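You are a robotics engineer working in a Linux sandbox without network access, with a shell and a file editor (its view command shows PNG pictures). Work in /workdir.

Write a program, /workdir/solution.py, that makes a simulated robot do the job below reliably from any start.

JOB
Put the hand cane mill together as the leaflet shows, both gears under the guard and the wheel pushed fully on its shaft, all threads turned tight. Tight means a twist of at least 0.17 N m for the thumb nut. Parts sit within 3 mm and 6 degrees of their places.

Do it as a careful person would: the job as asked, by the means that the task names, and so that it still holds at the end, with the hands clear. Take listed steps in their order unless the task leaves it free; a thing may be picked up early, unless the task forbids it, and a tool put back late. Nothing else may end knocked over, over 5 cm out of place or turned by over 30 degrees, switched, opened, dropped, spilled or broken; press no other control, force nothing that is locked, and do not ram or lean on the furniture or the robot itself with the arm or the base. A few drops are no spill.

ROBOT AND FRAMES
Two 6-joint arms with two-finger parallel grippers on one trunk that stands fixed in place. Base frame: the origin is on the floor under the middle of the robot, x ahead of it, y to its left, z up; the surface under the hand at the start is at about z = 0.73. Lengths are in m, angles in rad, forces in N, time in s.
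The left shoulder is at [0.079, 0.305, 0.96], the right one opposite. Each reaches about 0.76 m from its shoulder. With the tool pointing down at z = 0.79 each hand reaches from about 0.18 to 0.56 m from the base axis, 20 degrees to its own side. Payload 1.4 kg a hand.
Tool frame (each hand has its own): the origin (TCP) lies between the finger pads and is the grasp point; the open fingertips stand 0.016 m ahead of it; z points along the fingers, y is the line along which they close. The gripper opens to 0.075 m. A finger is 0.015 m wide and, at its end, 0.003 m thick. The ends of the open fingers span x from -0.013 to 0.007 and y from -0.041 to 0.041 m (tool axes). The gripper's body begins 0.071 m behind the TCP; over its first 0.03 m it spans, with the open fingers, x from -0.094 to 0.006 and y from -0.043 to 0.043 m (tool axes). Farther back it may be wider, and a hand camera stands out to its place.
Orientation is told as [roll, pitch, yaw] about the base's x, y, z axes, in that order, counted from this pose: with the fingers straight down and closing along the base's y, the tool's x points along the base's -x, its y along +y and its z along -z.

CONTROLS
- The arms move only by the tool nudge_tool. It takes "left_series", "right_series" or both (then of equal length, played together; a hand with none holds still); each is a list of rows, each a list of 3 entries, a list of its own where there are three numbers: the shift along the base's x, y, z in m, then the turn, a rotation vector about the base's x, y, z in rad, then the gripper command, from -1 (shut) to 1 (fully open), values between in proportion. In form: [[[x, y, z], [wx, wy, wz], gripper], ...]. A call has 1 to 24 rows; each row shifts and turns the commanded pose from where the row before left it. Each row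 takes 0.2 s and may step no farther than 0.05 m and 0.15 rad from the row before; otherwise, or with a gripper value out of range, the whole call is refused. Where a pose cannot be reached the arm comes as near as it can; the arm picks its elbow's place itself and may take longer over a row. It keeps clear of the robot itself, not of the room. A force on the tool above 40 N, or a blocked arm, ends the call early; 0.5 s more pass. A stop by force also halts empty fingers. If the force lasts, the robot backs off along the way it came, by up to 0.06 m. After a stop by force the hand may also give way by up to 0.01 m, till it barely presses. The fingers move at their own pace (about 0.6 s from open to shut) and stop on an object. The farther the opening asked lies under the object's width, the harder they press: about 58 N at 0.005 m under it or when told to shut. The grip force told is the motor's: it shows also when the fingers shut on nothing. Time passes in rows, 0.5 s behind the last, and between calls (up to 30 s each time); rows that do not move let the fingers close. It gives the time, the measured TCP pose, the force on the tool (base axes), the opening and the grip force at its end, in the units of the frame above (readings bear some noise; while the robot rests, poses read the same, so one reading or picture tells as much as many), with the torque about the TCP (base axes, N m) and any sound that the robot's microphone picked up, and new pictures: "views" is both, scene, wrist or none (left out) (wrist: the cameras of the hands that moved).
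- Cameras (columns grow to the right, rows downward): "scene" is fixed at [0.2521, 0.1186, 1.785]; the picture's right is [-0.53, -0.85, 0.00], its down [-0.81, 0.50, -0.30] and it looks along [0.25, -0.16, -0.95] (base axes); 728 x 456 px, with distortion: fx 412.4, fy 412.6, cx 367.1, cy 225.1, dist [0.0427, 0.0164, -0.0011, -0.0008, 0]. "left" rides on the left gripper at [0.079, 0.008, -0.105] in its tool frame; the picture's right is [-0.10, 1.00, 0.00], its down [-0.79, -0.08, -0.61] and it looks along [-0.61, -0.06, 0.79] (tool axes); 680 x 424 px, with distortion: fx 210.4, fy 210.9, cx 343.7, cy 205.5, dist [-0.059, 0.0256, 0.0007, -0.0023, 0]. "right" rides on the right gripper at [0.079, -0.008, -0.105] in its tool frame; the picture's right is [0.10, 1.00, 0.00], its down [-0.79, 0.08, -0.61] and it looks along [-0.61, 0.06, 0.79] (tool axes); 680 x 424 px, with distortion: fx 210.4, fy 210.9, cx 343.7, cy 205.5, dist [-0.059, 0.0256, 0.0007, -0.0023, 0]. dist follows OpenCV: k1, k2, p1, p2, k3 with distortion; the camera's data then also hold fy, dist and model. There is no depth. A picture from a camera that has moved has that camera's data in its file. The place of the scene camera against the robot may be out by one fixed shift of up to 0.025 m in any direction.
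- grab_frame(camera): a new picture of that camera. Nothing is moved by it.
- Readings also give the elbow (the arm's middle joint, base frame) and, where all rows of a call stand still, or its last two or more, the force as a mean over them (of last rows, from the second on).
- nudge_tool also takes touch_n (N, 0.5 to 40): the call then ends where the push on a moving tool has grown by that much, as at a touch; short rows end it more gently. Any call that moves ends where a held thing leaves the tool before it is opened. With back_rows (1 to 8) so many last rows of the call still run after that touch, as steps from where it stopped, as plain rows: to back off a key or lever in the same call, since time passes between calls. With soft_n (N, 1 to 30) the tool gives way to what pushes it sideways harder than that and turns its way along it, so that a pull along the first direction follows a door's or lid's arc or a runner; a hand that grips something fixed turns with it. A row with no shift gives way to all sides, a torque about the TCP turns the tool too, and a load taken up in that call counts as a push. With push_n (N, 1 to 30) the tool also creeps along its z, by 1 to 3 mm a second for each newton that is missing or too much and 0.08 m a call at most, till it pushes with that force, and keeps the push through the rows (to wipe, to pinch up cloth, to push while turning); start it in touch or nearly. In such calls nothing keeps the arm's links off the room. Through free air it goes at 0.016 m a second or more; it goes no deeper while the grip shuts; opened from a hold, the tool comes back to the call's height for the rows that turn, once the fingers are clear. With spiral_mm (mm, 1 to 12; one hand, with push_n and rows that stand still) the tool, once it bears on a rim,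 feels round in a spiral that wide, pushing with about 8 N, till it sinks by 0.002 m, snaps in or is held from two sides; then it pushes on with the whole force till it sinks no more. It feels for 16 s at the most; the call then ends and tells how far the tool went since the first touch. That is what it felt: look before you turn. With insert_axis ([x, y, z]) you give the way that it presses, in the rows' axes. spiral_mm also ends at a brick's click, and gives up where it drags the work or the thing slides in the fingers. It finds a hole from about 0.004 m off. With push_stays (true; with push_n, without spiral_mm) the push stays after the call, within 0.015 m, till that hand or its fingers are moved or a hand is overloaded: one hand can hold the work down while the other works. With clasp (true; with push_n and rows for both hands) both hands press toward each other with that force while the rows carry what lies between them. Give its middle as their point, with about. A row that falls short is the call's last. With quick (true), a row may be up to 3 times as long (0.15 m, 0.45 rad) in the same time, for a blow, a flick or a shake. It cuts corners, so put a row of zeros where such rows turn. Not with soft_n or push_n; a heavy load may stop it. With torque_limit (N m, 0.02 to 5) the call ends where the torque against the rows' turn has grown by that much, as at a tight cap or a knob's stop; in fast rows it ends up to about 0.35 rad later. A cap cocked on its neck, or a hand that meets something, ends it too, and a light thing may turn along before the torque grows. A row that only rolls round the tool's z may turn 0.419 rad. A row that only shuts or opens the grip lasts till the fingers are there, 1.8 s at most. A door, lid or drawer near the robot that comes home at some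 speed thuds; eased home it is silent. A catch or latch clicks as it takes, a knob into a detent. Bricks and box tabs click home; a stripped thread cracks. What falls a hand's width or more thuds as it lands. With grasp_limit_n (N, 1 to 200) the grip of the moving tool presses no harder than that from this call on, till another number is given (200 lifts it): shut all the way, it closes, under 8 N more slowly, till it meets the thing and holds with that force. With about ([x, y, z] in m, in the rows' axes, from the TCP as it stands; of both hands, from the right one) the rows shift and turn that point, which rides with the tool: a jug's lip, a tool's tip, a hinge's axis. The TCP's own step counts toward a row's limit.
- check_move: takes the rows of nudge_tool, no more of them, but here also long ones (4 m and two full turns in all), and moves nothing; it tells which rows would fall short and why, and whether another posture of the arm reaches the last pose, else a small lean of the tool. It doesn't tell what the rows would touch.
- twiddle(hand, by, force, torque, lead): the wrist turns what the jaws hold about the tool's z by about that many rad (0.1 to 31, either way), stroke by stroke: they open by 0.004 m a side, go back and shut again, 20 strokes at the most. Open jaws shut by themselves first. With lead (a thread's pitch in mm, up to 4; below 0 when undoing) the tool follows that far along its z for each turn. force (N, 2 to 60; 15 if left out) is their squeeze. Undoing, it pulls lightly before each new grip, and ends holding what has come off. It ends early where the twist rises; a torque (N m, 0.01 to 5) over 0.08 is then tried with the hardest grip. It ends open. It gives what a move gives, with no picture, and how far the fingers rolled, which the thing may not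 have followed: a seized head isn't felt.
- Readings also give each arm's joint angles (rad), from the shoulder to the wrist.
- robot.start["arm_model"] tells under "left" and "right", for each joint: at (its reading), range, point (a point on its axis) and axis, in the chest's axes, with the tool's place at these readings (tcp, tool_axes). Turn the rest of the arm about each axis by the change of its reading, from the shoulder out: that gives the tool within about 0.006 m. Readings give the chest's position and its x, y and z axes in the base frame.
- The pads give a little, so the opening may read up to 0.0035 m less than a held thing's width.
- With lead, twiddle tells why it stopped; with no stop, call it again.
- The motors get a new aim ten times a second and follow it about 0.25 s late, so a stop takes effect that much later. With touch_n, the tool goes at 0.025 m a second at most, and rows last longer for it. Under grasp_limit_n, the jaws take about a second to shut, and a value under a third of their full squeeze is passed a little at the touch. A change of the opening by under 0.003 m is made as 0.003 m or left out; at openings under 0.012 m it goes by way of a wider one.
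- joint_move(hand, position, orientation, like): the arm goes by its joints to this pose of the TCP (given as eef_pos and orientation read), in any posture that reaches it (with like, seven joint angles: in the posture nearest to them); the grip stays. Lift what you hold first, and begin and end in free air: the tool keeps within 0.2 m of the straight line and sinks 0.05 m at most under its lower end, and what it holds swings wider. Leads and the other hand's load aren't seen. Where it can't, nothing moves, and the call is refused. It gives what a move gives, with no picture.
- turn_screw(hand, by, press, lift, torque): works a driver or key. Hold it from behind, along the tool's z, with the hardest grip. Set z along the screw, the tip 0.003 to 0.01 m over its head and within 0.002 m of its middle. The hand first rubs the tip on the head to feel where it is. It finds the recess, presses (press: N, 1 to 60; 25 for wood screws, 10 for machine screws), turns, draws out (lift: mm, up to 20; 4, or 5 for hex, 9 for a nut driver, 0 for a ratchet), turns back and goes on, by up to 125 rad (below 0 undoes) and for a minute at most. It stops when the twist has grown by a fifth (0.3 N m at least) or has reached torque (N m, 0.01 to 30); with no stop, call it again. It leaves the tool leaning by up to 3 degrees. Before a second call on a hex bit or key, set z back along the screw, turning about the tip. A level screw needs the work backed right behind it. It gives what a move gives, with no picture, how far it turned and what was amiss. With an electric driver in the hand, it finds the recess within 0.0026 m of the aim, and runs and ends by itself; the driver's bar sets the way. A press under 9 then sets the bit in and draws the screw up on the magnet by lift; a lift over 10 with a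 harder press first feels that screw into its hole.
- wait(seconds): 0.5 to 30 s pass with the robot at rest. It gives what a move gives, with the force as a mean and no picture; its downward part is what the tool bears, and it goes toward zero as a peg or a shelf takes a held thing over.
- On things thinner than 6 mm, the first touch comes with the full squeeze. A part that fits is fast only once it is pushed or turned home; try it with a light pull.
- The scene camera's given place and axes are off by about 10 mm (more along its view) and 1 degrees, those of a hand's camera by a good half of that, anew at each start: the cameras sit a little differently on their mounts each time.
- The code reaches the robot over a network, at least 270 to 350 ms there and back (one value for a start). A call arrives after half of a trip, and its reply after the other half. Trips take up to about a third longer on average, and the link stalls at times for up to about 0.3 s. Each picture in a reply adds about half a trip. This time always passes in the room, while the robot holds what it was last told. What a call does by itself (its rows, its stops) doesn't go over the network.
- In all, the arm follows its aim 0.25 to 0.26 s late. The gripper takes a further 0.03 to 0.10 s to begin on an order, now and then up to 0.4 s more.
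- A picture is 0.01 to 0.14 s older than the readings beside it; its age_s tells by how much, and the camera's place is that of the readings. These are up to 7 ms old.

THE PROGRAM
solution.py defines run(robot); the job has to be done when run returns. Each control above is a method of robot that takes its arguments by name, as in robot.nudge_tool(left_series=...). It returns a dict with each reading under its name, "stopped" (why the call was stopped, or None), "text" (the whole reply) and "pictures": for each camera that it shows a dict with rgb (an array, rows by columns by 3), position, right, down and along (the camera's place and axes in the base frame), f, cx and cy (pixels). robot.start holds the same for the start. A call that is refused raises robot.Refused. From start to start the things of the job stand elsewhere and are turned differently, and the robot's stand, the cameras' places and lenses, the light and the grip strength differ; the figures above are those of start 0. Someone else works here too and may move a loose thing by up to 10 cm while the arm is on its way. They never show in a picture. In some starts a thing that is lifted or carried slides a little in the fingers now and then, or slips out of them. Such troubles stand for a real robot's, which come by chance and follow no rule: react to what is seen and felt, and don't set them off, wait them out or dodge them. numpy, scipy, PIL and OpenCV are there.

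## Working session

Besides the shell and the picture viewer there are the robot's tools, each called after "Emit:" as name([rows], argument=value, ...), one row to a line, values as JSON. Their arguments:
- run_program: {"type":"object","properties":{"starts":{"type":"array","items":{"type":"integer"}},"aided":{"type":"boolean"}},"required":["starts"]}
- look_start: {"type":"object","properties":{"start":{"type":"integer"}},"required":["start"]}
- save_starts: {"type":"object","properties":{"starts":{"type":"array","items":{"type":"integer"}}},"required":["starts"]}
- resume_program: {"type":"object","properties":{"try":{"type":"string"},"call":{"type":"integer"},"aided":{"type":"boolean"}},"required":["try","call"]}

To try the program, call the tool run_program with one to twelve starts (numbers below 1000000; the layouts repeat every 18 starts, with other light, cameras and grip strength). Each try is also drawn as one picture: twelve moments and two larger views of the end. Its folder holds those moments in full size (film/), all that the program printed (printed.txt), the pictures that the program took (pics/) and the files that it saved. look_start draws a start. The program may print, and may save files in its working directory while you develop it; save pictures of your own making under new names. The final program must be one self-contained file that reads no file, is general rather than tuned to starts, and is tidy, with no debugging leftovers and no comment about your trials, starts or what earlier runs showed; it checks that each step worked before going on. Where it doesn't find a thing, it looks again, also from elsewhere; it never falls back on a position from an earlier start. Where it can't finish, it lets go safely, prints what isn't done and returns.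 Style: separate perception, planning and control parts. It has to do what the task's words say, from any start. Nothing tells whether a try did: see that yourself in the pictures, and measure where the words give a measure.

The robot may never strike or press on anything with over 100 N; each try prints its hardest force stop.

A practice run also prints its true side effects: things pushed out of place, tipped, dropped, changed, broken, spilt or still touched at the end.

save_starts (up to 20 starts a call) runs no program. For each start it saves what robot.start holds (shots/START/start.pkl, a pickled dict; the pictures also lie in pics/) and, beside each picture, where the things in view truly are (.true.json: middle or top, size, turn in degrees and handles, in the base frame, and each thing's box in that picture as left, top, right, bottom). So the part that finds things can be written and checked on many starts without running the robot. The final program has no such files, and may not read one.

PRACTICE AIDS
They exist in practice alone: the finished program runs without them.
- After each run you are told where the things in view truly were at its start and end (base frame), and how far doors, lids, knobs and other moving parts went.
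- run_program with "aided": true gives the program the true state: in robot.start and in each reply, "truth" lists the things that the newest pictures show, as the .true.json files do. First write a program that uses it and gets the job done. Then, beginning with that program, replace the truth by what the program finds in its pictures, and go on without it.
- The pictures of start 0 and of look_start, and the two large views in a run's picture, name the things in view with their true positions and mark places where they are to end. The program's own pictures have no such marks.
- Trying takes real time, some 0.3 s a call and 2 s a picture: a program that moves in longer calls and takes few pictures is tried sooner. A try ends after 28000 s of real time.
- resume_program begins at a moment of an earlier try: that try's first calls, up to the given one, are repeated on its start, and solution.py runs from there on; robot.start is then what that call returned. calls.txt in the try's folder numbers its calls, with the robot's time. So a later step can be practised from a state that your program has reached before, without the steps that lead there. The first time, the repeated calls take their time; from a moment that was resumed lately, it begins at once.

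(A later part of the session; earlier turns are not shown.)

```bash
cd /workdir; cat src/f_world.py
```

```text
# ======================================================================================
# Perception: searching the pictures for things
# ======================================================================================
COLOURS = (BLUE, BRASS, RED, YELLOW)


def some_of(rows, count):
    return rows[np.linspace(0, len(rows) - 1, min(count, len(rows))).astype(int)]


def paint_marks(members, count):
    """About count points (x, y, z, paint) inside the coloured solids of a group, as many for each member."""
    marks = [np.c_[apply(T, shape.marks[:, :3]), shape.marks[:, 3]][np.isin(shape.marks[:, 3], COLOURS)]
             for shape, T in members]
    return np.vstack([some_of(m, count // max(sum(len(m) > 0 for m in marks), 1)) for m in marks])


class Clues:
    """The paints and edges in a view that the known things do not account for."""

    def __init__(self, view, skip, middle):
        self.picture, self.to_camera = picture, to_camera = view.picture, inv(view.camera)
        self.scale = picture.focal[0] / norm(apply(to_camera, middle))
        free = np.ones((picture.height, picture.width), np.float32)
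        for shape, T in in_camera(view, skip):
            for corners in shape.corners[1 if shape.paints[0] == WHITE and len(shape.corners) > 1 else 0:]:
                points = apply(T, corners)
                if points[:, 2].min() > 0.005:
                    cv2.fillConvexPoly(free, cv2.convexHull(picture.project(points).round().astype(np.int32)), 0)
        self.free = free = cv2.erode(free, np.ones((3, 3)))
        blur = max(2 * MM * self.scale, 0.5)
        grain = cv2.GaussianBlur(picture.grain * free[..., None], (0, 0), blur) * np.hypot(1, blur)
        self.grain = grain / np.maximum(norm(grain), 1)[..., None]
        self.paints = {paint: cv2.GaussianBlur(picture.paints[paint] * free, (0, 0), blur) for paint in COLOURS}

    def _at(self, image, points):
        pixels = self.picture.project(points)
        return np.concatenate([self.picture.sample(image, pixels[i:i + 30000]) for i in range(0, len(pixels), 30000)])

    def interest(self, kind, points):
        """How much of the kind's paint, or else how many edges, there are around each point."""
        image = self.paints[kind.paint] if kind.paint in COLOURS else norm(self.grain) ** 2
        image = cv2.GaussianBlur(image, (0, 0), 0.35 * kind.shape.radius * self.scale)
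        return self._at(image, apply(self.to_camera, points)[:, None])[:, 0]

    def paint_score(self, marks, poses):
        poses = (self.to_camera @ poses).astype(np.float32)
        return sum(self._at(self.paints[paint], apply(poses, marks[marks[:, 3] == paint, :3].astype(np.float32))).sum(1)
                   for paint in set(marks[:, 3])) / max(len(marks), 1)

    def edge_score(self, shape, poses, count):
        poses, edges = (self.to_camera @ poses).astype(np.float32), shape.edges
        index = np.r_[some_of(np.flatnonzero(~edges.smooth), count),
                      some_of(np.flatnonzero(edges.smooth), int(count * edges.smooth.sum() / (~edges.smooth).sum()))]
        points, along, normals = (v[index].astype(np.float32) for v in edges[:3])
        eye = inv(poses)[:, :3, 3].astype(np.float32)
        front = [eye @ n.T > (n * points).sum(1) for n in (normals[:, 0], normals[:, 1])]
        weight = np.where(front[0] != front[1], 1, 0.5 * (front[0] & ~edges.smooth[index]))
        ends = [apply(poses, points + k * along) for k in (0, 1e-3)]
        u, v = np.moveaxis(ends[1][..., :2] / ends[1][..., 2:] - ends[0][..., :2] / ends[0][..., 2:], -1, 0)
        grain = self._at(self.grain, ends[0])
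        agree = (grain[..., 0] * (v * v - u * u) - grain[..., 1] * 2 * u * v) / (u * u + v * v + 1e-12)
        return (weight * agree).sum(1) / weight.sum(1)


def resting_turns(kind, beds, step):
    """The poses, about its middle, in which a thing can rest, leaving out those that look alike."""
    found = []
    for bed in beds:
        alike = (abs((bed @ kind.twins)[:, 2, :3] - bed[2, :3]).max(1) < 0.01).sum()
        found += [flat_pose(0, 0, 0, yaw) @ bed for yaw in np.arange(0, 2 * np.pi / alike - 1e-3, step)]
    return np.array(found)


def apart(kind, A, B):
    """The largest distance between like points of a thing in the poses A (an array) and B."""
    corners = kind.shape.middle + np.vstack([np.diag(kind.shape.high - kind.shape.low), np.zeros(3)]) / 2
    return norm(apply(A[:, None] @ kind.twins, corners) - apply(B, corners)).max(-1).min(-1)


def find(kind, views, places, skip, beds, contents=(), most_places=1200, tries=10):
    """The fits, best first, of a thing with its contents that rests at one of the places (points on a support)."""
    clues = [Clues(view, skip, places.mean(0)) for view in views]
    if len(places) > most_places:
        lifted = places + Z * min(kind.shape.high - kind.shape.low) / 2
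        places = places[np.argsort(-sum(clue.interest(kind, lifted) for clue in clues))[:most_places]]
    members = [(kind.shape, SAME)] + [(k.shape, T) for k, T in contents]
    poses = resting_turns(kind, beds, min(15 * DEG, 0.011 / kind.shape.radius))
    poses = shifted(poses[None], places[:, None]).reshape(-1, 4, 4)
    for mark_count, edge_count, keep in ((14, 0 if len(paint_marks(members, 14)) else 16, 30000), (28, 30, 2500),
                                         (60, 150, 400)):
        sample = paint_marks(members, mark_count)
        score = np.concatenate([sum(clue.paint_score(sample, batch)
                                    + (clue.edge_score(kind.shape, batch, edge_count) if edge_count else 0)
                                    for clue in clues) for batch in np.array_split(poses, len(poses) // 4000 + 1)])
        poses = poses[np.argsort(-score)[:keep]]
    fits = []
    while len(poses) and len(fits) < tries:
        T = poses[0]
        poses = poses[apart(kind, poses, T) > max(0.3 * kind.shape.radius, 0.008)]
        turn = min(6, 0.3 / kind.shape.radius)
        doubt = scatter((3, 3, 7), (turn / 2, turn / 2, turn), T[:3, :3])
        fits.append(fit(views, members, T, doubt, skip))
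    return sorted((f for f in fits if f.count), key=lambda f: -merit(f))


def crease_contrast(view, shaft):
    """How clear an edge the view shows along the roller's hexagon end, for each of 30 turns of its six creases."""
    picture, angles = view.picture, np.arange(180) * 2 * DEG
    outward, T = np.c_[0 * angles, np.cos(angles), np.sin(angles)], inv(view.camera) @ shaft.pose
    points = apply(T, (7 * outward[:, None] + np.arange(72, 91, 2)[:, None] * X) * MM)
    hidden = first_hits(in_camera(view, [shaft]), unit(points).reshape(-1, 3))[0].reshape(180, -1) < norm(points)
    facing = ramp(-(outward @ T[:3, :3].T * unit(points[:, 0])).sum(1), 0.6, 0.8)
    pixels = picture.project(points)
    along = unit(pixels[:, -1] - pixels[:, 0])[:, :, None, None]
    slope = picture.sample(picture.slope_y, pixels) * along[:, 0] - picture.sample(picture.slope_x, pixels) * along[:, 1]
    contrast = facing * norm((slope * (picture.shows(points) & ~hidden)[..., None]).mean(1))
    return contrast.reshape(6, 30).sum(0) / (facing.reshape(6, 30).sum(0) + 0.2)


def merit(found):
    return (found.score - 0.25) * found.count ** 0.5


# ======================================================================================
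# Perception: what is known of the room
# ======================================================================================
SIDES = ('left', 'right')
CREDIBLE = 0.44


def credible(found):
    return found.score > CREDIBLE and found.count >= 25


def nudges(body):
    """The ways in which a thing may have been pushed along what it stands on."""
    return [scatter((s, s, 0.3), (0.3, 0.3, a), body.pose[:3, :3]) for s, a in ((2.5, 4), (7, 12))]


def slips(body):
    """The ways in which a held thing may have slid between the fingers."""
    return [scatter((s, 0.1 * s, s), (0.3 * a, a, 0.3 * a), body.local[:3, :3]) for s, a in ((1.5, 2.5), (5, 9))]


def middle_of(body):
    return apply(body.pose, body.kind.shape.middle)


def read_pose(reply, side):
    roll, pitch, yaw = reply[side + '_orientation']
    return pose(reply[side + '_eef_pos'], turns(Z, yaw) @ turns(Y, pitch) @ turns(X, roll) @ TOOL_DOWN)


def given_pose(data):
    return pose(data['position'], orthonormal(np.c_[data['right'], data['down'], data['along']]))


def ground(xs, ys, spacing):
    return np.array(list(itertools.product(np.arange(*xs, spacing), np.arange(*ys, spacing), [TABLE])))


class World:
    """The arms, the cameras and the things of the job, kept up to date from readings and pictures."""

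    def __init__(self, start):
        self.estimate = estimate = Estimate()
        chest = pose(start['chest position'], orthonormal(np.transpose(start['chest axes'])))
        self.tools = {side: Tool(estimate, Chain(start['arm_model'][side], chest)) for side in SIDES}
        self.follow(start)
        given = {name: given_pose(data) for name, data in start['pictures'].items()}
        self.cameras = {side: Node(estimate, self.tools[side], inv(read_pose(start, side)) @ given[side],
                                   scatter((3.5, 3.5, 5.5), 0.35)) for side in SIDES}
        self.cameras['scene'] = Node(estimate, None, given['scene'], scatter((14, 14, 20), 0.9))
        self.frame = Body(estimate, FRAME)
        self.trays = [Body(estimate, kind) for kind in KIT]
        self.kit = {tray: [(Body(estimate, kind), T) for kind, T in KIT[tray.kind]] for tray in self.trays}
        self.parts = [body for tray in self.trays for body, _ in self.kit[tray]]
        self.bodies = [self.frame] + self.trays + self.parts
        self.shaft = next(body for body in self.parts if body.kind is LONG)
        self.finger_looks = dict.fromkeys(SIDES, 0)

    def follow(self, reply):
        for side, tool in self.tools.items():
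            coarse = tool.chain.posture(reply[side + '_joint angles'])
            fine = tool.chain.solve(read_pose(reply, side))
            tool.follow(fine if abs(fine - coarse).max() < 0.03 else coarse, reply[side + '_grip_width'])

    def known(self):
        return [body for body in self.bodies if not body.lost]

    def view(self, name, picture):
        solids = [(body, body.kind.shape, body.pose) for body in self.known()]
        solids += [(tool, shape, T) for tool in self.tools.values() for shape, T in tool.solids()
                   if shape is not CAMERA_STALK or tool is not self.cameras[name].parent]
        return View(picture, self.cameras[name].pose, solids)

    def _correct(self, camera, node, found, floor):
        pull = found.pull + found.information @ step_between(node.pose, found.pose)
        self.estimate.correct(camera, node, found.information, pull, floor)

    def take_in(self, name, body, found, slack=0.0):
        """Corrects the estimate by a fit. Blur makes things look smaller or larger, so its depth counts for less."""
        camera, shape = self.cameras[name], body.kind.shape
        ray = apply(inv(body.pose), camera.pose[:3, 3]) - shape.middle
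        depth = np.r_[unit(ray), 0, 0, 0] * ray.dot(ray) / shape.radius * (0.0010 if name == 'scene' else 0.0014)
        floor = scatter(0.12 + 0.8 * norm(ray) + 2 * slack, 0.08 + 0.5 * slack) + np.outer(depth, depth)
        self._correct(camera, body, found, floor)

    def find_layout(self, name, picture):
        """Looks for whichever of the frame and the trays are not known yet."""
        reaches = [((0.25, 0.75), (-0.5, 0.5), 0.005), ((0.38, 0.72), (0, 0.7), 0.008), ((0.38, 0.72), (-0.7, 0), 0.008)]
        for body, region in zip([self.frame] + self.trays, reaches):
            if body.lost:
                view, kind, contents = self.view(name, picture), body.kind, KIT.get(body.kind, ())
                fits = find(kind, [view], ground(*region), (), kind.every_bed, contents, 5000 if contents else 900, 4)
                if fits and fits[0].score > CREDIBLE:
                    T = fits[0].pose
                    body.reset(None, flat_pose(*T[:2, 3], TABLE, heading(T)), scatter((40, 40, 0.3), (0.05, 0.05, 5)))
                    self.take_in(name, body, fits[0], 1.0)
                    body.lost = False
                    for part, local in self.kit.get(body, ()):
                        part.reset(body, local, scatter((1.2, 1.2, 0.3), (0.4, 0.4, 1.5), local[:3, :3]))
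                        part.lost = part.kind is CHUTE

    def _fit_fingers(self, name, picture):
        """Finds how the camera sits on its hand from the outline of the fingers."""
        tool, camera = self.tools[name], self.cameras[name]
        found = fit([self.view(name, picture)], hand_solids(SAME, tool.opening, FINGER_BLADES)[:2], tool.pose,
                    self.estimate.doubt(camera, tool) + scatter(0.5, 0.1), [tool], rim_only=True)
        if found.score > 0.55:
            self._correct(camera, tool, found, scatter(1.2, 0.4))
            self.finger_looks[name] += 1

    def _blur(self, name, picture, body):
        """How many pixels the body may lie from where it is expected."""
        T = inv(self.cameras[name].pose) @ body.pose
        middle = carried(pose(body.kind.shape.middle))[:3]
        doubt = middle @ self.estimate.doubt(self.cameras[name], body) @ middle.T
        return np.sqrt(np.trace(doubt) / 2) * picture.focal[0] / norm(apply(T, body.kind.shape.middle))

    def _orient(self, name, picture, bodies):
        """Finds roughly where the camera is from the paints and then the edges of the bodies, as one rigid group."""
        anchor, view = bodies[0], self.view(name, picture)
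        members = [(body.kind.shape, inv(anchor.pose) @ body.pose) for body in bodies]
        doubt = self.estimate.doubt(self.cameras[name], anchor)
        draws = 1.3 * RANDOM.standard_normal((12000, 6))
        steps = draws @ square_root(doubt).T
        poses = anchor.pose @ pose(steps[:, :3], Rotation.from_rotvec(steps[:, 3:]).as_matrix())
        score = Clues(view, self.bodies, anchor.pose[:3, 3]).paint_score(paint_marks(members, 120), poses)
        for k in np.argsort(0.002 * (draws ** 2).sum(1) - score)[[0, 3, 10]]:
            found = fit([view], members, poses[k], 0.15 * doubt + scatter(2, 0.3), bodies)
            if found.score > CREDIBLE:
                return self.take_in(name, anchor, found, 0.7)

    def measure(self, name, picture, body, shifts=()):
        """Fits one body, and takes the fit in if the picture bears it out.

        shifts lists covariances of ways in which it may have moved; one is taken only if it fits clearly better.
        """
        doubt, view = self.estimate.doubt(self.cameras[name], body) * 1.5 + scatter(0.3, 0.15), self.view(name, picture)
        found, moved = fit([view], [(body.kind.shape, SAME)], body.pose, doubt, [body]), None
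        for shift in shifts:
            other = fit([view], [(body.kind.shape, SAME)], body.pose, doubt + shift, [body])
            if (credible(other) and other.count > 0.6 * found.count
                    and other.score > found.score + 0.025 + 5 / other.count):
                found, moved = other, shift
        if credible(found):
            if moved is not None:
                body.loosen(moved)
            self.take_in(name, body, found)
        return found

    def look(self, name, picture, shifts=None):
        """Brings the estimate in line with a picture, and gives the fits of the bodies that it shows.

        shifts maps bodies that may have moved to the ways in which they may have.
        """
        camera, shifts = self.cameras[name], shifts or {}
        if name in SIDES and self.finger_looks[name] < 5 and not self.load_of(camera.parent):
            self._fit_fingers(name, picture)

        def size(body):
            points = apply(inv(camera.pose) @ body.pose, body.kind.shape.marks[:, :3])
            return picture.shows(points).mean() * body.kind.shape.radius / norm(points).mean()

        shown = sorted((body for body in self.known() if size(body) > 0.02), key=size, reverse=True)
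        at_rest = [body for body in shown if not body.held]
        if len(at_rest) > 2 and min(self._blur(name, picture, body) for body in at_rest) > 4:
            self._orient(name, picture, at_rest[:12])
        shown.sort(key=lambda body: body in shifts and body is not self.frame)
        shifts = {self.frame: nudges(self.frame)[:1], **shifts}
        return {body: self.measure(name, picture, body, shifts.get(body, ()))
                for body in shown if self._blur(name, picture, body) < 9}

    def places(self, middle, radius, spacing=0.005):
        """Points near the middle on which a thing can rest: on the table, in the trays and on the frame's base."""
        points = ground(middle[0] + np.array([-radius, radius]), middle[1] + np.array([-radius, radius]), spacing)
        points = points[(norm(points[:, :2] - middle[:2]) < radius) & (points[:, 0] > NEAR_EDGE)]
        for body, height in [(tray, TRAY_FLOOR) for tray in self.trays] + [(self.frame, FRAME_BASE)]:
            over = (abs(apply(inv(body.pose), points)[:, :2]) < body.kind.shape.high[:2]).all(1)
            points[over & (not body.lost), 2] = TABLE + height
        return points

    def search(self, body, shots, middle, radius):
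        """Fits, best first, of a lost body near the middle in shots of (camera's name, picture, camera's pose)."""
        views = [self.view(name, picture)._replace(camera=T) for name, picture, T in shots]
        kind, places = body.kind, self.places(middle, radius)
        fits = find(kind, views, places, [body], kind.every_bed) if len(places) else []
        fits.append(fit(views, [(kind.shape, SAME)], body.pose, scatter(3, 4), [body]))
        return sorted((f for f in fits if f.count >= 25 and self._has_room(body, f.pose)), key=merit, reverse=True)

    def _has_room(self, body, T):
        points = apply(T, body.kind.shape.marks[:, :3])
        return all((other.kind.shape.distance(apply(inv(other.pose), points)) < -3 * MM).mean() < 0.2
                   for other in self.known() if other is not body)

    def adopt(self, body, found):
        """Takes a fit as the pose of a body that was lost."""
        body.reset(None, found.pose, np.linalg.inv(found.information + np.linalg.inv(scatter(3, 4))) + scatter(2, 1.5))
        body.lost, body.seat = False, None
        if (abs(apply(inv(self.frame.pose) @ body.pose, body.kind.shape.middle)[:2]) < (0.125, 0.085)).all():
            body.move_to(self.frame)

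    def constrain(self, a, b, T, covariance):
        """Takes in that node b is at T in node a, give or take the covariance."""
        information = np.linalg.inv(covariance)
        pull = information @ step_between(self.estimate.relation(a, b)[0], T)
        self.estimate.correct(a, b, information, pull, np.zeros((6, 6)))

    def grasp(self, body, tool, grasp):
        """Closing fingers draw a thing to their middle and square it to their faces."""
        body.move_to(tool)
        body.loosen(scatter((0.3, 2.0, 0.3), (2.5, 0.6, 2.5), body.local[:3, :3]))
        self.constrain(body, tool, grasp, scatter((50, 0.5, 50), (0.8, 50, 0.8)))
        tool.load = min(body.kind.mass, 1.0)

    def release(self, body, parent=None):
        body.parent.load = 0.0
        body.move_to(parent)

    def load_of(self, tool):
        return next((body for body in self.parts if body.parent is tool), None)
```

```bash
cd /workdir; cat src/i_skills.py
```

```text
# ======================================================================================
# Control: looking
# ======================================================================================
class Looker:
    """Moves the hands' cameras about to learn where things are."""

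    def __init__(self, robot):
        self.robot, self.world = robot, World(robot.start)
        self.arms = [Arm(robot, self.world, side) for side in SIDES]
        self.shots = []

    def use(self, arm):
        """Gets the other arm out of the way, unless it holds something."""
        for other in self.arms:
            if other is not arm and not other.load:
                other.park()

    def look(self, name, shifts=None, data=None):
        """Takes in a picture, and marks as lost the loose things that it should show but does not."""
        world, picture = self.world, Picture(data or self.robot.grab_frame(camera=name)['pictures'][name])
        if name == 'scene':
            world.find_layout(name, picture)
        fits = world.look(name, picture, shifts)
        self.shots = self.shots[-7:] + [(name, picture, world.cameras[name].pose)]
        if sum(map(credible, fits.values())) >= 2:
            for body, found in fits.items():
                if body.parent is not world.frame and not body.held and body not in world.trays:
                    body.lost = found.count >= (150 if body is world.frame else 40) and found.score < 0.25
        return fits

    def inspect(self, point, standoff, used=(), shifts=None, arms=None):
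        """Looks at a point with a free hand's camera, from a direction unlike those used; gives the fits and the direction."""
        free = [arm for arm in self.arms if not arm.load]
        space = free_space(self.world, free[0].tool if len(free) == 1 else None)
        for arm, T in itertools.islice(viewpoints(arms or free, space, point, standoff, used), 4):
            try:
                self.use(arm)
                if arm.grip < 0.9 and free_space(self.world).hand_gap(arm.tool.pose[None], FULL_OPENING)[0] > 5 * MM:
                    arm.open(FULL_OPENING)
                arm.travel(T)
            except Trouble:
                continue
            if arm.grip < 0.9:
                arm.open(FULL_OPENING)
            return self.look(arm.side, shifts), unit(point - apply(T, EYE))
        raise Trouble('no camera gets a view of the place')

    def survey(self):
        """Finds the frame, the trays and the parts, and with that how the arms and the cameras are off."""
        world = self.world
        for name in ('scene',) + SIDES:
            self.look(name, data=self.robot.start['pictures'][name])
        if any(body.lost for body in [world.frame] + world.trays):
            self.use(None)
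            self.look('scene')
        if any(body.lost for body in world.trays):
            raise Trouble('the trays are not in sight')
        for arm, tray in zip(self.arms[::-1], world.trays[::-1]):
            between = (tray.pose[:3, 3] + world.frame.pose[:3, 3]) / 2
            for point, standoff in ((tray.pose[:3, 3], 0.26), (tray.pose[:3, 3], 0.17), (between, 0.24)):
                self.inspect(point, standoff, arms=[arm])
        self._turn_frame_right()

    def _turn_frame_right(self):
        """The frame's two sides look much alike; keeps the way round that the last pictures bear out better."""
        world, frame = self.world, self.world.frame
        views = [world.view(name, picture)._replace(camera=T) for name, picture, T in self.shots[-6:]]
        other = frame.pose @ pose(R=HALF_TURNS['z'])
        fits = [[fit([view], [(FRAME.shape, SAME)], T, scatter(2, 0.5), [frame]) for view in views] for T in (frame.pose, other)]
        scores = [sum(found.score * found.count ** 0.5 for found in row) for row in fits]
        if scores[1] > scores[0]:
            frame.reset(None, other, scatter((2, 2, 0.3), (0.05, 0.05, 0.7)))
        return scores

    def locate_frame(self):
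        frame, used = self.world.frame, []
        self.use(None)
        self.look('scene')
        for standoff in (0.26, 0.2, 0.2):
            if frame.lost:
                raise Trouble('the frame is not to be found')
            used.append(self.inspect(middle_of(frame), standoff, used)[1])
        self.shots = self.shots[-4:]
        self._turn_frame_right()

    def _hunches(self, body):
        """Yields places where a lost part may be: by the last pictures, by the fixed camera, and then anywhere."""
        world, last = self.world, np.r_[middle_of(body)[:2], TABLE + 0.02]
        if self.shots[-1][0] in SIDES:
            fits = world.search(body, self.shots[-1:], last, 0.33)
            yield from (apply(found.pose, body.kind.shape.middle) for found in fits[:2] if credible(found))
        yield last
        self.use(None)
        self.look('scene')
        shots = self.shots[-1:]
        for radius in (0.16, 0.8):
            yield from (apply(found.pose, body.kind.shape.middle) for found in world.search(body, shots, last, radius)[:3])
        yield from sorted(ground((0.27, 0.75), (-0.52, 0.6), 0.15) + 0.02 * Z, key=lambda point: norm(point - last))

    def locate(self, body):
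        """Finds a lost part, and confirms it from close by."""
        world, kind, seen = self.world, body.kind, []
        sure = CREDIBLE + (0.06 if kind.paint in COLOURS else 0.14)
        for point in self._hunches(body):
            if any(norm(point - other) < 0.04 for other in seen):
                continue
            seen.append(point)
            try:
                ray = self.inspect(point, min(0.06 + 1.6 * kind.shape.radius, 0.19))[1]
                for found in filter(credible, world.search(body, self.shots[-1:], point, 0.12)[:1]):
                    world.adopt(body, found)
                    self.inspect(middle_of(body), 0.06 + 0.6 * kind.shape.radius, [ray])
                    body.lost = True
                    for closer in world.search(body, self.shots[-1:], middle_of(body), 0.025)[:1]:
                        if closer.score > sure and closer.count >= 50:
                            return world.adopt(body, closer)
            except Trouble:
                body.lost = True
        raise Trouble(f'the {kind.name} is not to be found')

    def read_shaft(self):
        """Finds how the long roller's hexagon end is turned."""
        world, shaft, used, contrast = self.world, self.world.shaft, [], 0
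        for _ in range(3):
            used.append(self.inspect(apply(shaft.pose, 85 * MM * X), 0.07, used)[1])
            contrast = contrast + crease_contrast(world.view(*self.shots[-1][:2]), shaft)
            if len(used) > 1 and contrast.max() > 4 * np.median(contrast):
                break
        spin = pose(R=turns(X, wrap(contrast.argmax() * 2 * DEG, 60 * DEG)))
        shaft.reset(world.frame, shaft.local @ spin, scatter(0.3, (1, 0.1, 0.1)))

    def spot(self, arm, body):
        """Looks at a body that the hand is about to take, and makes sure that it still is where it was."""
        before = body.pose
        found = self.look(arm.side, {body: nudges(body)}).get(body, NO_FIT)
        if found.count >= 40 and not credible(found):
            body.lost = True
        if body.lost or apart(body.kind, before[None], body.pose)[0] > 8 * MM:
            raise Trouble(f'the {body.kind.name} is not where it was')

    def watch(self, arm):
        """Looks at the thing in the hand, which may have slid or slipped out."""
        body = arm.load
        if arm.emptied:
            raise Trouble(f'the {body.kind.name} has slipped out')
        if body.lost:
            return
        body.loosen(scatter(0.08, 0.1))
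        found = self.look(arm.side, {body: slips(body)}).get(body, NO_FIT)
        if found.count >= 25 and not credible(found):
            wider = [scatter((s, 3, s), (6, a, 6), body.local[:3, :3]) for s in (6, 12) for a in (15, 35)]
            found = self.world.measure(arm.side, self.shots[-1][1], body, wider)
        if found.count >= 25 and found.score < 0.3:
            body.lost = True
            raise Trouble(f'the {body.kind.name} is not in the hand as it was')


# ======================================================================================
# Control: picking, placing, pushing and turning
# ======================================================================================
class Worker(Looker):
    """The hands' skills. Each checks its result and raises Trouble if it has not worked."""

    def close_on(self, body, leg):
        """Brings the hand to a grasp, looking as it comes nearer, and closes the fingers."""
        arm = leg.arm
        openings = [min(ajar(leg.width) + more * MM, FULL_OPENING) for more in (14, 7, 0)]
        opening, out = way_out(arm.chain, free_space(self.world, arm.tool), body.pose @ leg.grasp, openings)
        arm.open(opening)
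        arm.travel(shifted(body.pose @ leg.grasp, out))
        self.spot(arm, body)
        arm.settle(shifted(body.pose @ leg.grasp, out), unit(out), 2 * MM)
        outside = arm.tool.pose
        try:
            for share in (0.45, 0.0):
                arm.glide([shifted(body.pose @ leg.grasp, share * out + 2 * MM * unit(out))])
                if norm(arm.lag()) > 5.5 * MM:
                    raise Trouble(f'the fingers met something on their way to the {body.kind.name}')
                arm.learn(0.5)
                self.spot(arm, body)
            arm.settle(body.pose @ leg.grasp, unit(out), 0.9 * MM, PAD, tries=3)
            arm.open(0)
            if abs(arm.tool.opening - leg.width + 0.7 * MM) > 3.2 * MM or arm.tool.opening < 0.8 * MM:
                arm.open(opening)
                raise Trouble(f'the fingers did not close well on the {body.kind.name}')
        except Trouble:
            arm.glide([outside])
            raise

    def withdraw(self, arm, back=Z):
        """Opens the fingers and draws the hand out into the free air."""
        T = arm.tool.pose
        openings = [min(ajar(arm.tool.opening) + more * MM, FULL_OPENING) for more in (7, 0)]
        opening, out = way_out(arm.chain, free_space(self.world, arm.tool), T, openings, back)
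        arm.open(opening)
        if arm.miss(T) > 2 * MM:
            arm.learn(1.0)
            arm.glide([T])
        arm.glide([shifted(T, out)])

    def carry_frame(self, legs):
        """Carries the frame, which is too heavy for one hand, along the legs' way."""
        frame, holding = self.world.frame, []
        self.use(None)
        try:
            for leg in legs:
                self.close_on(frame, leg)
                holding.append(leg.arm)
            grasps = [inv(frame.pose) @ arm.tool.pose for arm in self.arms]
            try:
                self._lift_along(grasps, legs[0].goal.way @ inv(legs[0].goal.way[0]) @ frame.pose)
            finally:
                self._lower(grasps)
        finally:
            for arm in holding[::-1]:
                self.withdraw(arm)
                self.look(arm.side, {frame: nudges(frame)})

    def _lift_along(self, grasps, way):
        for arm in self.arms:
            arm.tool.load = FRAME.mass / 2
        for stretch in [way[:1]] * 3 + np.array_split(way[1:], 3):
            glide_together(self.arms, grasps, shifted(stretch, 0.012 * Z))
            for arm in self.arms:
                arm.learn(0.5)

    def _lower(self, grasps):
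        def standing():
            T = blend(*[arm.tool.pose @ inv(grasp) for arm, grasp in zip(self.arms, grasps)], 0.5)
            return flat_pose(*T[:2, 3], TABLE, heading(T))

        self.world.frame.reset(None, standing(), scatter((4, 4, 0.3), (0.05, 0.05, 2)))
        way = self.world.frame.pose[None]
        glide_together(self.arms, grasps, way, 0.004)
        for arm in self.arms:
            arm.tool.load, arm.trim = 0.0, np.zeros(6)
        glide_together(self.arms, grasps, way, 0.004)

    def pick(self, body, leg, lift):
        """Takes hold of a part and brings it out along lift, a way that ends where it lies."""
        arm, shifts = leg.arm, (lift[::-1] - lift[-1])[1:, :3, 3]
        self.use(arm)
        self.close_on(body, leg)
        self.world.grasp(body, arm.tool, leg.grasp)
        body.seat, arm.held_width = None, arm.tool.opening
        T = arm.tool.pose
        arm.glide([shifted(T, shifts[0])], pace=0.005)
        if norm(arm.lag()) > 11 * MM:
            self.let_go(arm, self.world.frame)
            raise Trouble(f'the {body.kind.name} is stuck')
        arm.learn(0.7)
        arm.glide(shifted(T, shifts[1:]))
        self.watch(arm)

    def let_go(self, arm, parent=None, back=Z):
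        self.world.release(arm.load, parent)
        arm.relax()
        self.withdraw(arm, back)

    def set_down(self, arm, way):
        """Stands the held thing on the table. If it is not known how it sits in the hand, feels for the table from higher up."""
        body = arm.load
        height = (body.kind.shape.radius if body.lost else 0) + 6 * MM
        arm.travel(shifted(way[0], (height - 6 * MM) * Z) @ inv(body.local))
        self.watch(arm)
        corners = apply(way[-1] @ inv(body.local), hand_points(arm.tool.opening, False))
        if corners[:, 2].min() < TABLE and not body.lost:
            raise Trouble(f'the {body.kind.name} has slid in the fingers')
        start = shifted(way[-1], height * Z) @ inv(body.local)
        arm.glide([start])
        arm.settle(start, Z, 1.2 * MM)
        arm.advance(start, -Z, 2 * height + 2 * MM, 3.5 * MM, 2.2 * MM)
        self.let_go(arm)
        body.loosen(scatter(1.5, 2))
        if not credible(self.look(arm.side, {body: [scatter(3, 4)] + nudges(body)}).get(body, NO_FIT)):
            body.lost = True

    def insert(self, arm, seat, goal):
        """Puts the held part into its seat, or as near to it as the fingers fit, and lets go."""
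        body, frame, lead = arm.load, self.world.frame, np.array(seat.lead) * MM

        def tool_at(offset):
            return frame.pose @ shifted(goal.rest, offset) @ inv(body.local)

        arm.travel(tool_at(lead[0]))
        self.watch(arm)
        if frame.lost:
            raise Trouble('the frame is not where it was')
        arm.settle(tool_at(lead[0]), Z, 1.2 * MM)
        trail, back = [arm.tool.pose], frame.pose[:3, :3] @ unit(lead[-1]) if seat.depth else Z
        try:
            for corner in lead[1:]:
                self.watch(arm)
                arm.glide([tool_at(corner)], pace=0.008)
                arm.settle(tool_at(corner), Z, 1.0 * MM, tries=2)
                trail.append(arm.tool.pose)
            if seat.depth:
                start = self._enter(arm, seat, goal.rest, tool_at)
                self._slide_home(arm, start, back, (seat.depth - 6.5) * MM - norm(goal.release), not goal.release.any())
            else:
                arm.glide([tool_at(goal.release)], pace=0.008)
            self.watch(arm)
        except Trouble:
            arm.glide([shifted(arm.tool.pose, (trail[-1] - arm.tool.pose)[:3, 3] @ back * back)] + trail[::-1])
            raise
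        self.let_go(arm, frame, back)
        drop = (goal.rest - body.local)[2, 3] * goal.release.any()
        body.reset(frame, shifted(body.local, drop * Z), scatter(0.6, 1))
        frame.loosen(scatter((0.3, 0.3, 0), (0, 0, 0.1)))

    def _enter(self, arm, seat, rest, tool_at):
        """Gets the held part past the mouth of its seat, trying beside the aim where it stands on the rim.

        After some misses the other hand's camera helps from the side.
        """
        body, frame, out = arm.load, self.world.frame, unit(np.array(seat.lead[-1], float))
        back, across = frame.pose[:3, :3] @ out, aligning(Z, out)[:, :2]
        heights = body.kind.shape.vertices @ (out @ rest[:3, :3])
        nose = body.kind.shape.vertices[heights < heights.min() + 0.1 * MM].mean(0)
        grid = np.array(list(itertools.product(np.arange(-3.4, 3.5, 0.2), repeat=2))) * MM
        hover, used = (seat.depth + 2.5) * MM * out, []
        for attempt in range(15):
            if attempt in (0, 3, 9):
                chance = np.exp(-0.5 * (norm(grid) / ((0.8 + attempt / 15) * MM)) ** 2)
            if attempt in (3, 9):
                body.loosen(scatter(0.7, 1.5))
                used.append(self._glance(apply(body.pose, nose), used))
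            aside = across @ grid[chance.argmax()]
            for _ in range(4 if attempt % 3 == 0 else 1):
                arm.settle(tool_at(hover + aside), back, 0.5 * MM, apply(body.local, nose))
                self.watch(arm)
                if arm.miss(tool_at(hover + aside), apply(body.local, nose)) < 0.7 * MM:
                    break
            start = tool_at(hover + aside)
            if arm.advance(start, -back, 9 * MM, 4.5 * MM, 3.5 * MM) > 6 * MM:
                return shifted(start, -9 * MM * back)
            tried = (apply(inv(frame.pose) @ body.pose, nose) - apply(rest, nose)) @ across
            chance *= 1 - 0.9 * np.exp(-0.5 * (norm(grid - tried) / (0.55 * MM)) ** 2)
            arm.glide([shifted(start, 2 * MM * back)], pace=0.005)
        raise Trouble(f'the {body.kind.name} does not go into its seat')

    def _glance(self, point, used):
        """A look with the free hand's camera while the other holds a part; gives its direction."""
        try:
            ray = self.inspect(point, 0.09, used)[1]
        except Trouble:
            ray = np.zeros(3)
        self.use(None)
        return ray

    @staticmethod
    def _slide_home(arm, start, back, distance, till_touch):
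        if distance > 4 * MM:
            gone = arm.advance(start, -back, distance - 2 * MM, 11 * MM, 4 * MM)
            start, distance = shifted(start, -gone * back), distance - gone
        arm.advance(start, -back, max(distance, 0) + (7 if till_touch else 0.1) * MM, 3.5 * MM, 2.5 * MM)

    def push(self, body, distance, point, direction, across, opening):
        """Pushes a part in the frame along with the fingertips, watching it go. All is told in the frame's axes."""
        world, frame, R = self.world, self.world.frame, self.world.frame.pose[:3, :3]
        target, run_up = shifted(body.local, distance * direction), distance + 6 * MM
        arm, T = pushing_pose(self.arms, free_space(world, skip=[body]), body.kind.shape, frame.pose @ target,
                              apply(frame.pose, point + distance * direction), R @ direction, R @ across, opening, run_up)
        if arm is None:
            raise Trouble(f'no hand can push the {body.kind.name}')
        self.use(arm)
        arm.open(opening)
        start = shifted(inv(frame.pose) @ T, -run_up * direction)
        out = way_out(arm.chain, free_space(world, arm.tool), frame.pose @ start, [opening])[1]
        arm.travel(shifted(frame.pose @ start, out))
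        for share in (0.4, 0.0):
            self.look(arm.side)
            arm.glide([shifted(frame.pose @ start, share * out)])
        arm.settle(frame.pose @ start, unit(out), 0.7 * MM)
        start, gone = arm.tool.pose, 5 * MM
        for _ in range(14):
            left = (apply(target, body.kind.shape.middle) - apply(body.local, body.kind.shape.middle)) @ direction
            if left < 0.5 * MM or arm.lag() @ R @ direction > 6 * MM:
                break
            step = min(0.6 * left + 0.4 * MM, 10 * MM)
            gone += step
            arm.glide([shifted(start, gone * R @ direction)], pace=0.005)
            body.reset(frame, shifted(body.local, step * direction), scatter(1.5, 1.5))
            self.look(arm.side, {body: [scatter(4, 4)]})
        arm.trim = np.zeros(6)
        T = shifted(arm.tool.pose, -5 * MM * R @ direction)
        arm.glide([T, shifted(T, way_out(arm.chain, free_space(world, arm.tool), T, [opening])[1])])

    def tighten(self, body, seat):
        """Screws a nut that stands on its stud down, setting the hand anew for each spell of turning.

        It is tight once it is down and the twist has twice in a row risen to the torque.
        """
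        frame, stops = self.world.frame, 0

        def knob():
            return np.r_[seat.pose[:2, 3], body.local[2, 3] + 21 * MM]

        for _ in range(16):
            arm, T = twisting_pose(self.arms, apply(frame.pose, knob()))
            above = inv(frame.pose) @ shifted(T, 24 * MM * Z)
            self.use(arm)
            arm.open(0.038)
            arm.travel(frame.pose @ above)
            if not credible(self.look(arm.side, {body: [scatter((0.1, 0.1, 2), 0.1)]}).get(body, NO_FIT)):
                body.lost = True
                raise Trouble('the thumb nut is not on its stud')
            height = body.local[2, 3] - seat.pose[2, 3]
            if stops >= 2 and height < 1.8 * MM:
                return
            T = frame.pose @ pose(knob() + PAD, above[:3, :3])
            arm.glide([T])
            arm.settle(T, Z, 0.8 * MM)
            reply = arm.call('twiddle', hand=arm.side, by=7.0, lead=THREAD_PITCH, torque=NUT_TORQUE)
            arm.restart()
            stops = stops + 1 if 'twist' in (reply['stopped'] or '') else 0
            height = max(height - abs(reply.get('fingers rolled', 0)) / (2 * np.pi) * THREAD_PITCH * MM, 0)
            body.reset(frame, shifted(seat.pose, height * Z), scatter((0.1, 0.1, 0.6), 0.1))
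            arm.glide([shifted(arm.tool.pose, 28 * MM * Z)])
        raise Trouble('the thumb nut does not turn tight')
```

```bash
cd /workdir; cat src/j_job.py
```

```text
# ======================================================================================
# The job
# ======================================================================================
Deviation = namedtuple('Deviation', 'rest shift short aside turn')


def deviation(frame, body, seat):
    """How a part differs from the nearest like pose of its seat, in the frame's axes."""
    kind, T = body.kind, inv(frame.pose) @ body.pose
    rests, spin = seat.pose @ kind.twins, Z if kind is WHEEL else kind.spin
    rest = rests[np.argmax(np.einsum('kij,ij->k', rests[:, :3, :3], T[:3, :3]))]
    if spin is not None:
        rest = pose(rest[:3, 3], aligning(T[:3, :3] @ spin, rest[:3, :3] @ spin) @ T[:3, :3])
    shift = apply(T, kind.shape.middle) - apply(rest, kind.shape.middle)
    out = unit(np.array(seat.lead[-1], float)) if seat.depth else Z
    return Deviation(rest, shift, shift @ out, norm(shift - shift @ out * out), norm(rotvec(rest[:3, :3].T @ T[:3, :3])))


def is_home(kind, off):
    """Whether a part is home. A seat guides a part that is fully in, but for the pan, which has play all round."""
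    if kind is PAN:
        return off.short < 1.6 * MM and off.turn < 3 * DEG and (off.aside < 2.1 * MM or norm(off.shift[:2] * (0.3, 1)) < 1.3 * MM)
    return -5 * MM < off.short < 1.9 * MM and off.aside < 3.8 * MM and off.turn < 5 * DEG


class Job(Worker):
    """Goes through the leaflet, step by step."""

    def __init__(self, robot):
        super().__init__(robot)
        self.vain_searches = Counter()

    def choose(self, seat):
        """The spare part that best suits a seat: the right way up, and on the seat's side."""
        world = self.world
        side = np.sign((world.frame.pose[:3, :3] @ seat.pose[:3, 3])[1])
        spare = [body for body in world.parts if body.kind is seat.kind and not body.seat]
        return max(spare, key=lambda body: body.pose[2, 2] * seat.pose[2, 2] + side * body.pose[1, 3] - 9 * body.lost)

    def goals(self, seat, twins):
        """The ways into a seat. The wheel's hole has to line up with the flats of its shaft."""
        rests = self.world.shaft.local @ ON_SHAFT if seat.kind is WHEEL else seat.pose @ twins
        return seat_goals(seat, self.world.frame.pose, rests)

    def spots(self, body):
        return Ground(free_space(self.world, skip=[body]), self.world.trays).spots(body.kind.shape.radius)

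    def find_strays(self):
        """Looks for whatever has gone from its place, so that the hands keep clear of it."""
        if self.world.frame.lost:
            self.locate_frame()
        for body in self.world.parts:
            if body.lost and self.vain_searches[body] < 2 and not any(arm.load for arm in self.arms):
                self.vain_searches[body] += 1
                self.locate(body)
                del self.vain_searches[body]

    def recover(self, trouble):
        """Notes what has slipped out of the hands."""
        print(f'Trying again: {trouble}.')
        for arm in self.arms:
            if arm.emptied:
                arm.load.lost = True
                self.world.release(arm.load)
                self.look(arm.side)

    def place_frame(self):
        """Stands the frame where the hands reach all round it."""
        world, frame = self.world, self.world.frame
        for _ in range(10):
            try:
                self.find_strays()
                space = free_space(world, skip=[frame])
                floor = Ground(space, world.trays)
                site = work_site(floor)
                step = step_between(frame.pose, site)
                if norm(step[:2]) < 0.02 and abs(step[5]) < 7 * DEG:
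                    return
                legs = carrying_legs(self.arms, space, frame_path(floor, frame.pose, site))
                if legs is None:
                    raise Trouble('the hands cannot carry the frame')
                self.carry_frame(legs)
            except Trouble as trouble:
                self.recover(trouble)
        raise Trouble('the frame could not be stood in front of the robot')

    def fetch(self, body, seat, tried):
        """Picks a part up with the first grasp of its best route to the seat, and gives that leg's goal."""
        if seat.kind is WHEEL:
            self.read_shaft()
        frame, poses, space = self.world.frame, Grasps.of(body.kind).poses, free_space(self.world, skip=[body])
        shunned = sum(1.5 * np.exp(-(norm((poses - grasp)[:, :3].reshape(-1, 12)) / 0.6) ** 2) for grasp in tried)
        leads, shift = np.array(seat.lead) * MM, deviation(frame, body, seat).shift
        leads = leads[norm(leads) > norm(shift) + 5 * MM] - shift
        lift = lifting_way(space, body.kind.shape, body.pose, leads @ frame.pose[:3, :3].T)
        leg = Router(self.arms, space, body.kind, lift, self.goals(seat, SAME[None]), self.spots(body), shunned).first_leg()
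        if leg is None:
            body.lost = True
            raise Trouble(f'there is no way to bring the {body.kind.name} to its seat')
        tried.append(leg.grasp)
        self.pick(body, leg, lift)
        return leg.goal

    def deliver(self, arm, seat=None, planned=()):
        """Takes the held part to the planned goal or, if the grasp has changed too much, to the next best."""
        body, kind = arm.load, arm.load.kind
        space, grasp = free_space(self.world, arm.tool), inv(body.local)
        choices = [planned, self.goals(seat, kind.twins)] if planned and not body.lost else []
        for goals in choices + [table_goals(kind, self.spots(body)), hanging_goals(kind, body.pose, self.spots(body))]:
            goal = reachable_goal(arm, space, kind, goals, grasp, arm.held_width)
            if goal:
                return self.set_down(arm, goal.way) if goal.rest is None else self.insert(arm, seat, goal)
        raise Trouble(f'there is no place to put the {kind.name} down')

    def examine(self, body, seat):
        """How a part that has been put in sits. What looks wrong from the hand is looked at from elsewhere too."""
        shifts = {body: [scatter(1.5, 2), scatter((1, 1, 7), 2, body.local[:3, :3]), scatter(6, 8)]}
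        arm = min(self.arms, key=lambda arm: norm((arm.tool.pose - body.pose)[:3, 3]))
        fits, used, offs = self.look(arm.side, shifts), [unit(middle_of(body) - apply(arm.tool.pose, EYE))], []
        while True:
            found = fits.get(body, NO_FIT)
            if credible(found) and found.count > 40:
                offs.append(deviation(self.world.frame, body, seat))
                if is_home(body.kind, offs[-1]) or len(offs) > 1 or offs[-1].aside > 12 * MM or body.kind is NUT:
                    return offs[-1]
            if len(used) > 3:
                break
            fits, ray = self.inspect(middle_of(body), 0.08, used, shifts)
            used.append(ray)
        if not offs:
            body.lost = True
            raise Trouble(f'the {body.kind.name} is not in its seat')
        return offs[-1]

    def finish(self, body, seat):
        """Brings a part that has been put in fully home, if a push or a twist can. Tells whether it is home."""
        for attempt in range(5):
            off = self.examine(body, seat)
            place = apply(body.local, body.kind.shape.middle)
            if body.kind is NUT:
                on_stud = off.aside < 4 * MM and off.short < 12 * MM and off.turn < 20 * DEG
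                if on_stud:
                    self.tighten(body, seat)
                return on_stud
            if is_home(body.kind, off):
                return True
            if body.kind is PAN and off.turn < 15 * DEG and abs(off.shift[0]) < 8 * MM and attempt < 4:
                side = np.sign(off.shift[1])
                distance = abs(off.shift[1]) + (attempt > 0 and off.short > 1.6 * MM) * MM
                self.push(body, distance, place + (0, side * 49 * MM, 3 * MM), -side * Y, X, 0.04)
            elif body.kind in (HALF, DOUBLE) and off.aside < 4 * MM and off.turn < 8 * DEG and attempt < 2:
                self.push(body, off.short + MM, place + body.kind.shape.high[2] * Z - 3 * MM * Z, -Z, Y, 0.017)
            else:
                break
        return False

    def install(self, seat):
        """Works at one step of the leaflet till its part is home."""
        world, body, planned, tried = self.world, self.choose(seat), [], []
        for _ in range(24):
            try:
                self.find_strays()
                arm = next((arm for arm in self.arms if arm.load), None)
                if arm:
                    goals, planned = planned, []
                    self.deliver(arm, seat, goals)
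                    continue
                if body.lost:
                    body = self.choose(seat)
                if body.lost:
                    break
                if body.parent is world.frame and self.finish(body, seat):
                    world.constrain(world.frame, body, deviation(world.frame, body, seat).rest, scatter(1.0, 1.0))
                    body.seat = seat
                    return
                planned = [self.fetch(body, seat, tried)]
            except Trouble as trouble:
                self.recover(trouble)
        raise Trouble(f'the {body.kind.name} could not be put in')

    def review(self):
        """Looks once more at the parts that nothing holds, and puts right what has shifted."""
        for body in self.world.parts:
            if body.kind in (CHUTE, GUARD, WHEEL):
                seat, body.seat = body.seat, None
                self.install(seat)

    def assemble(self):
        self.survey()
        self.place_frame()
        for seat in LEAFLET:
            self.install(seat)
        self.review()

    def stand_down(self):
        """Puts down what the hands hold, and takes them clear."""
        for arm in sorted(self.arms, key=lambda arm: not arm.load):
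            for _ in range(4):
                try:
                    if arm.load:
                        self.deliver(arm)
                    arm.park()
                    break
                except Trouble as trouble:
                    self.recover(trouble)

    def undone(self):
        return [seat.kind.name for seat in LEAFLET if not any(body.seat is seat for body in self.world.parts)]


def run(robot):
    job = Job(robot)
    try:
        job.assemble()
    except Trouble as trouble:
        print(f'Giving up: {trouble}.')
    finally:
        job.stand_down()
    print(f'Not put in: {", ".join(job.undone())}.' if job.undone() else 'The mill is put together.')
```

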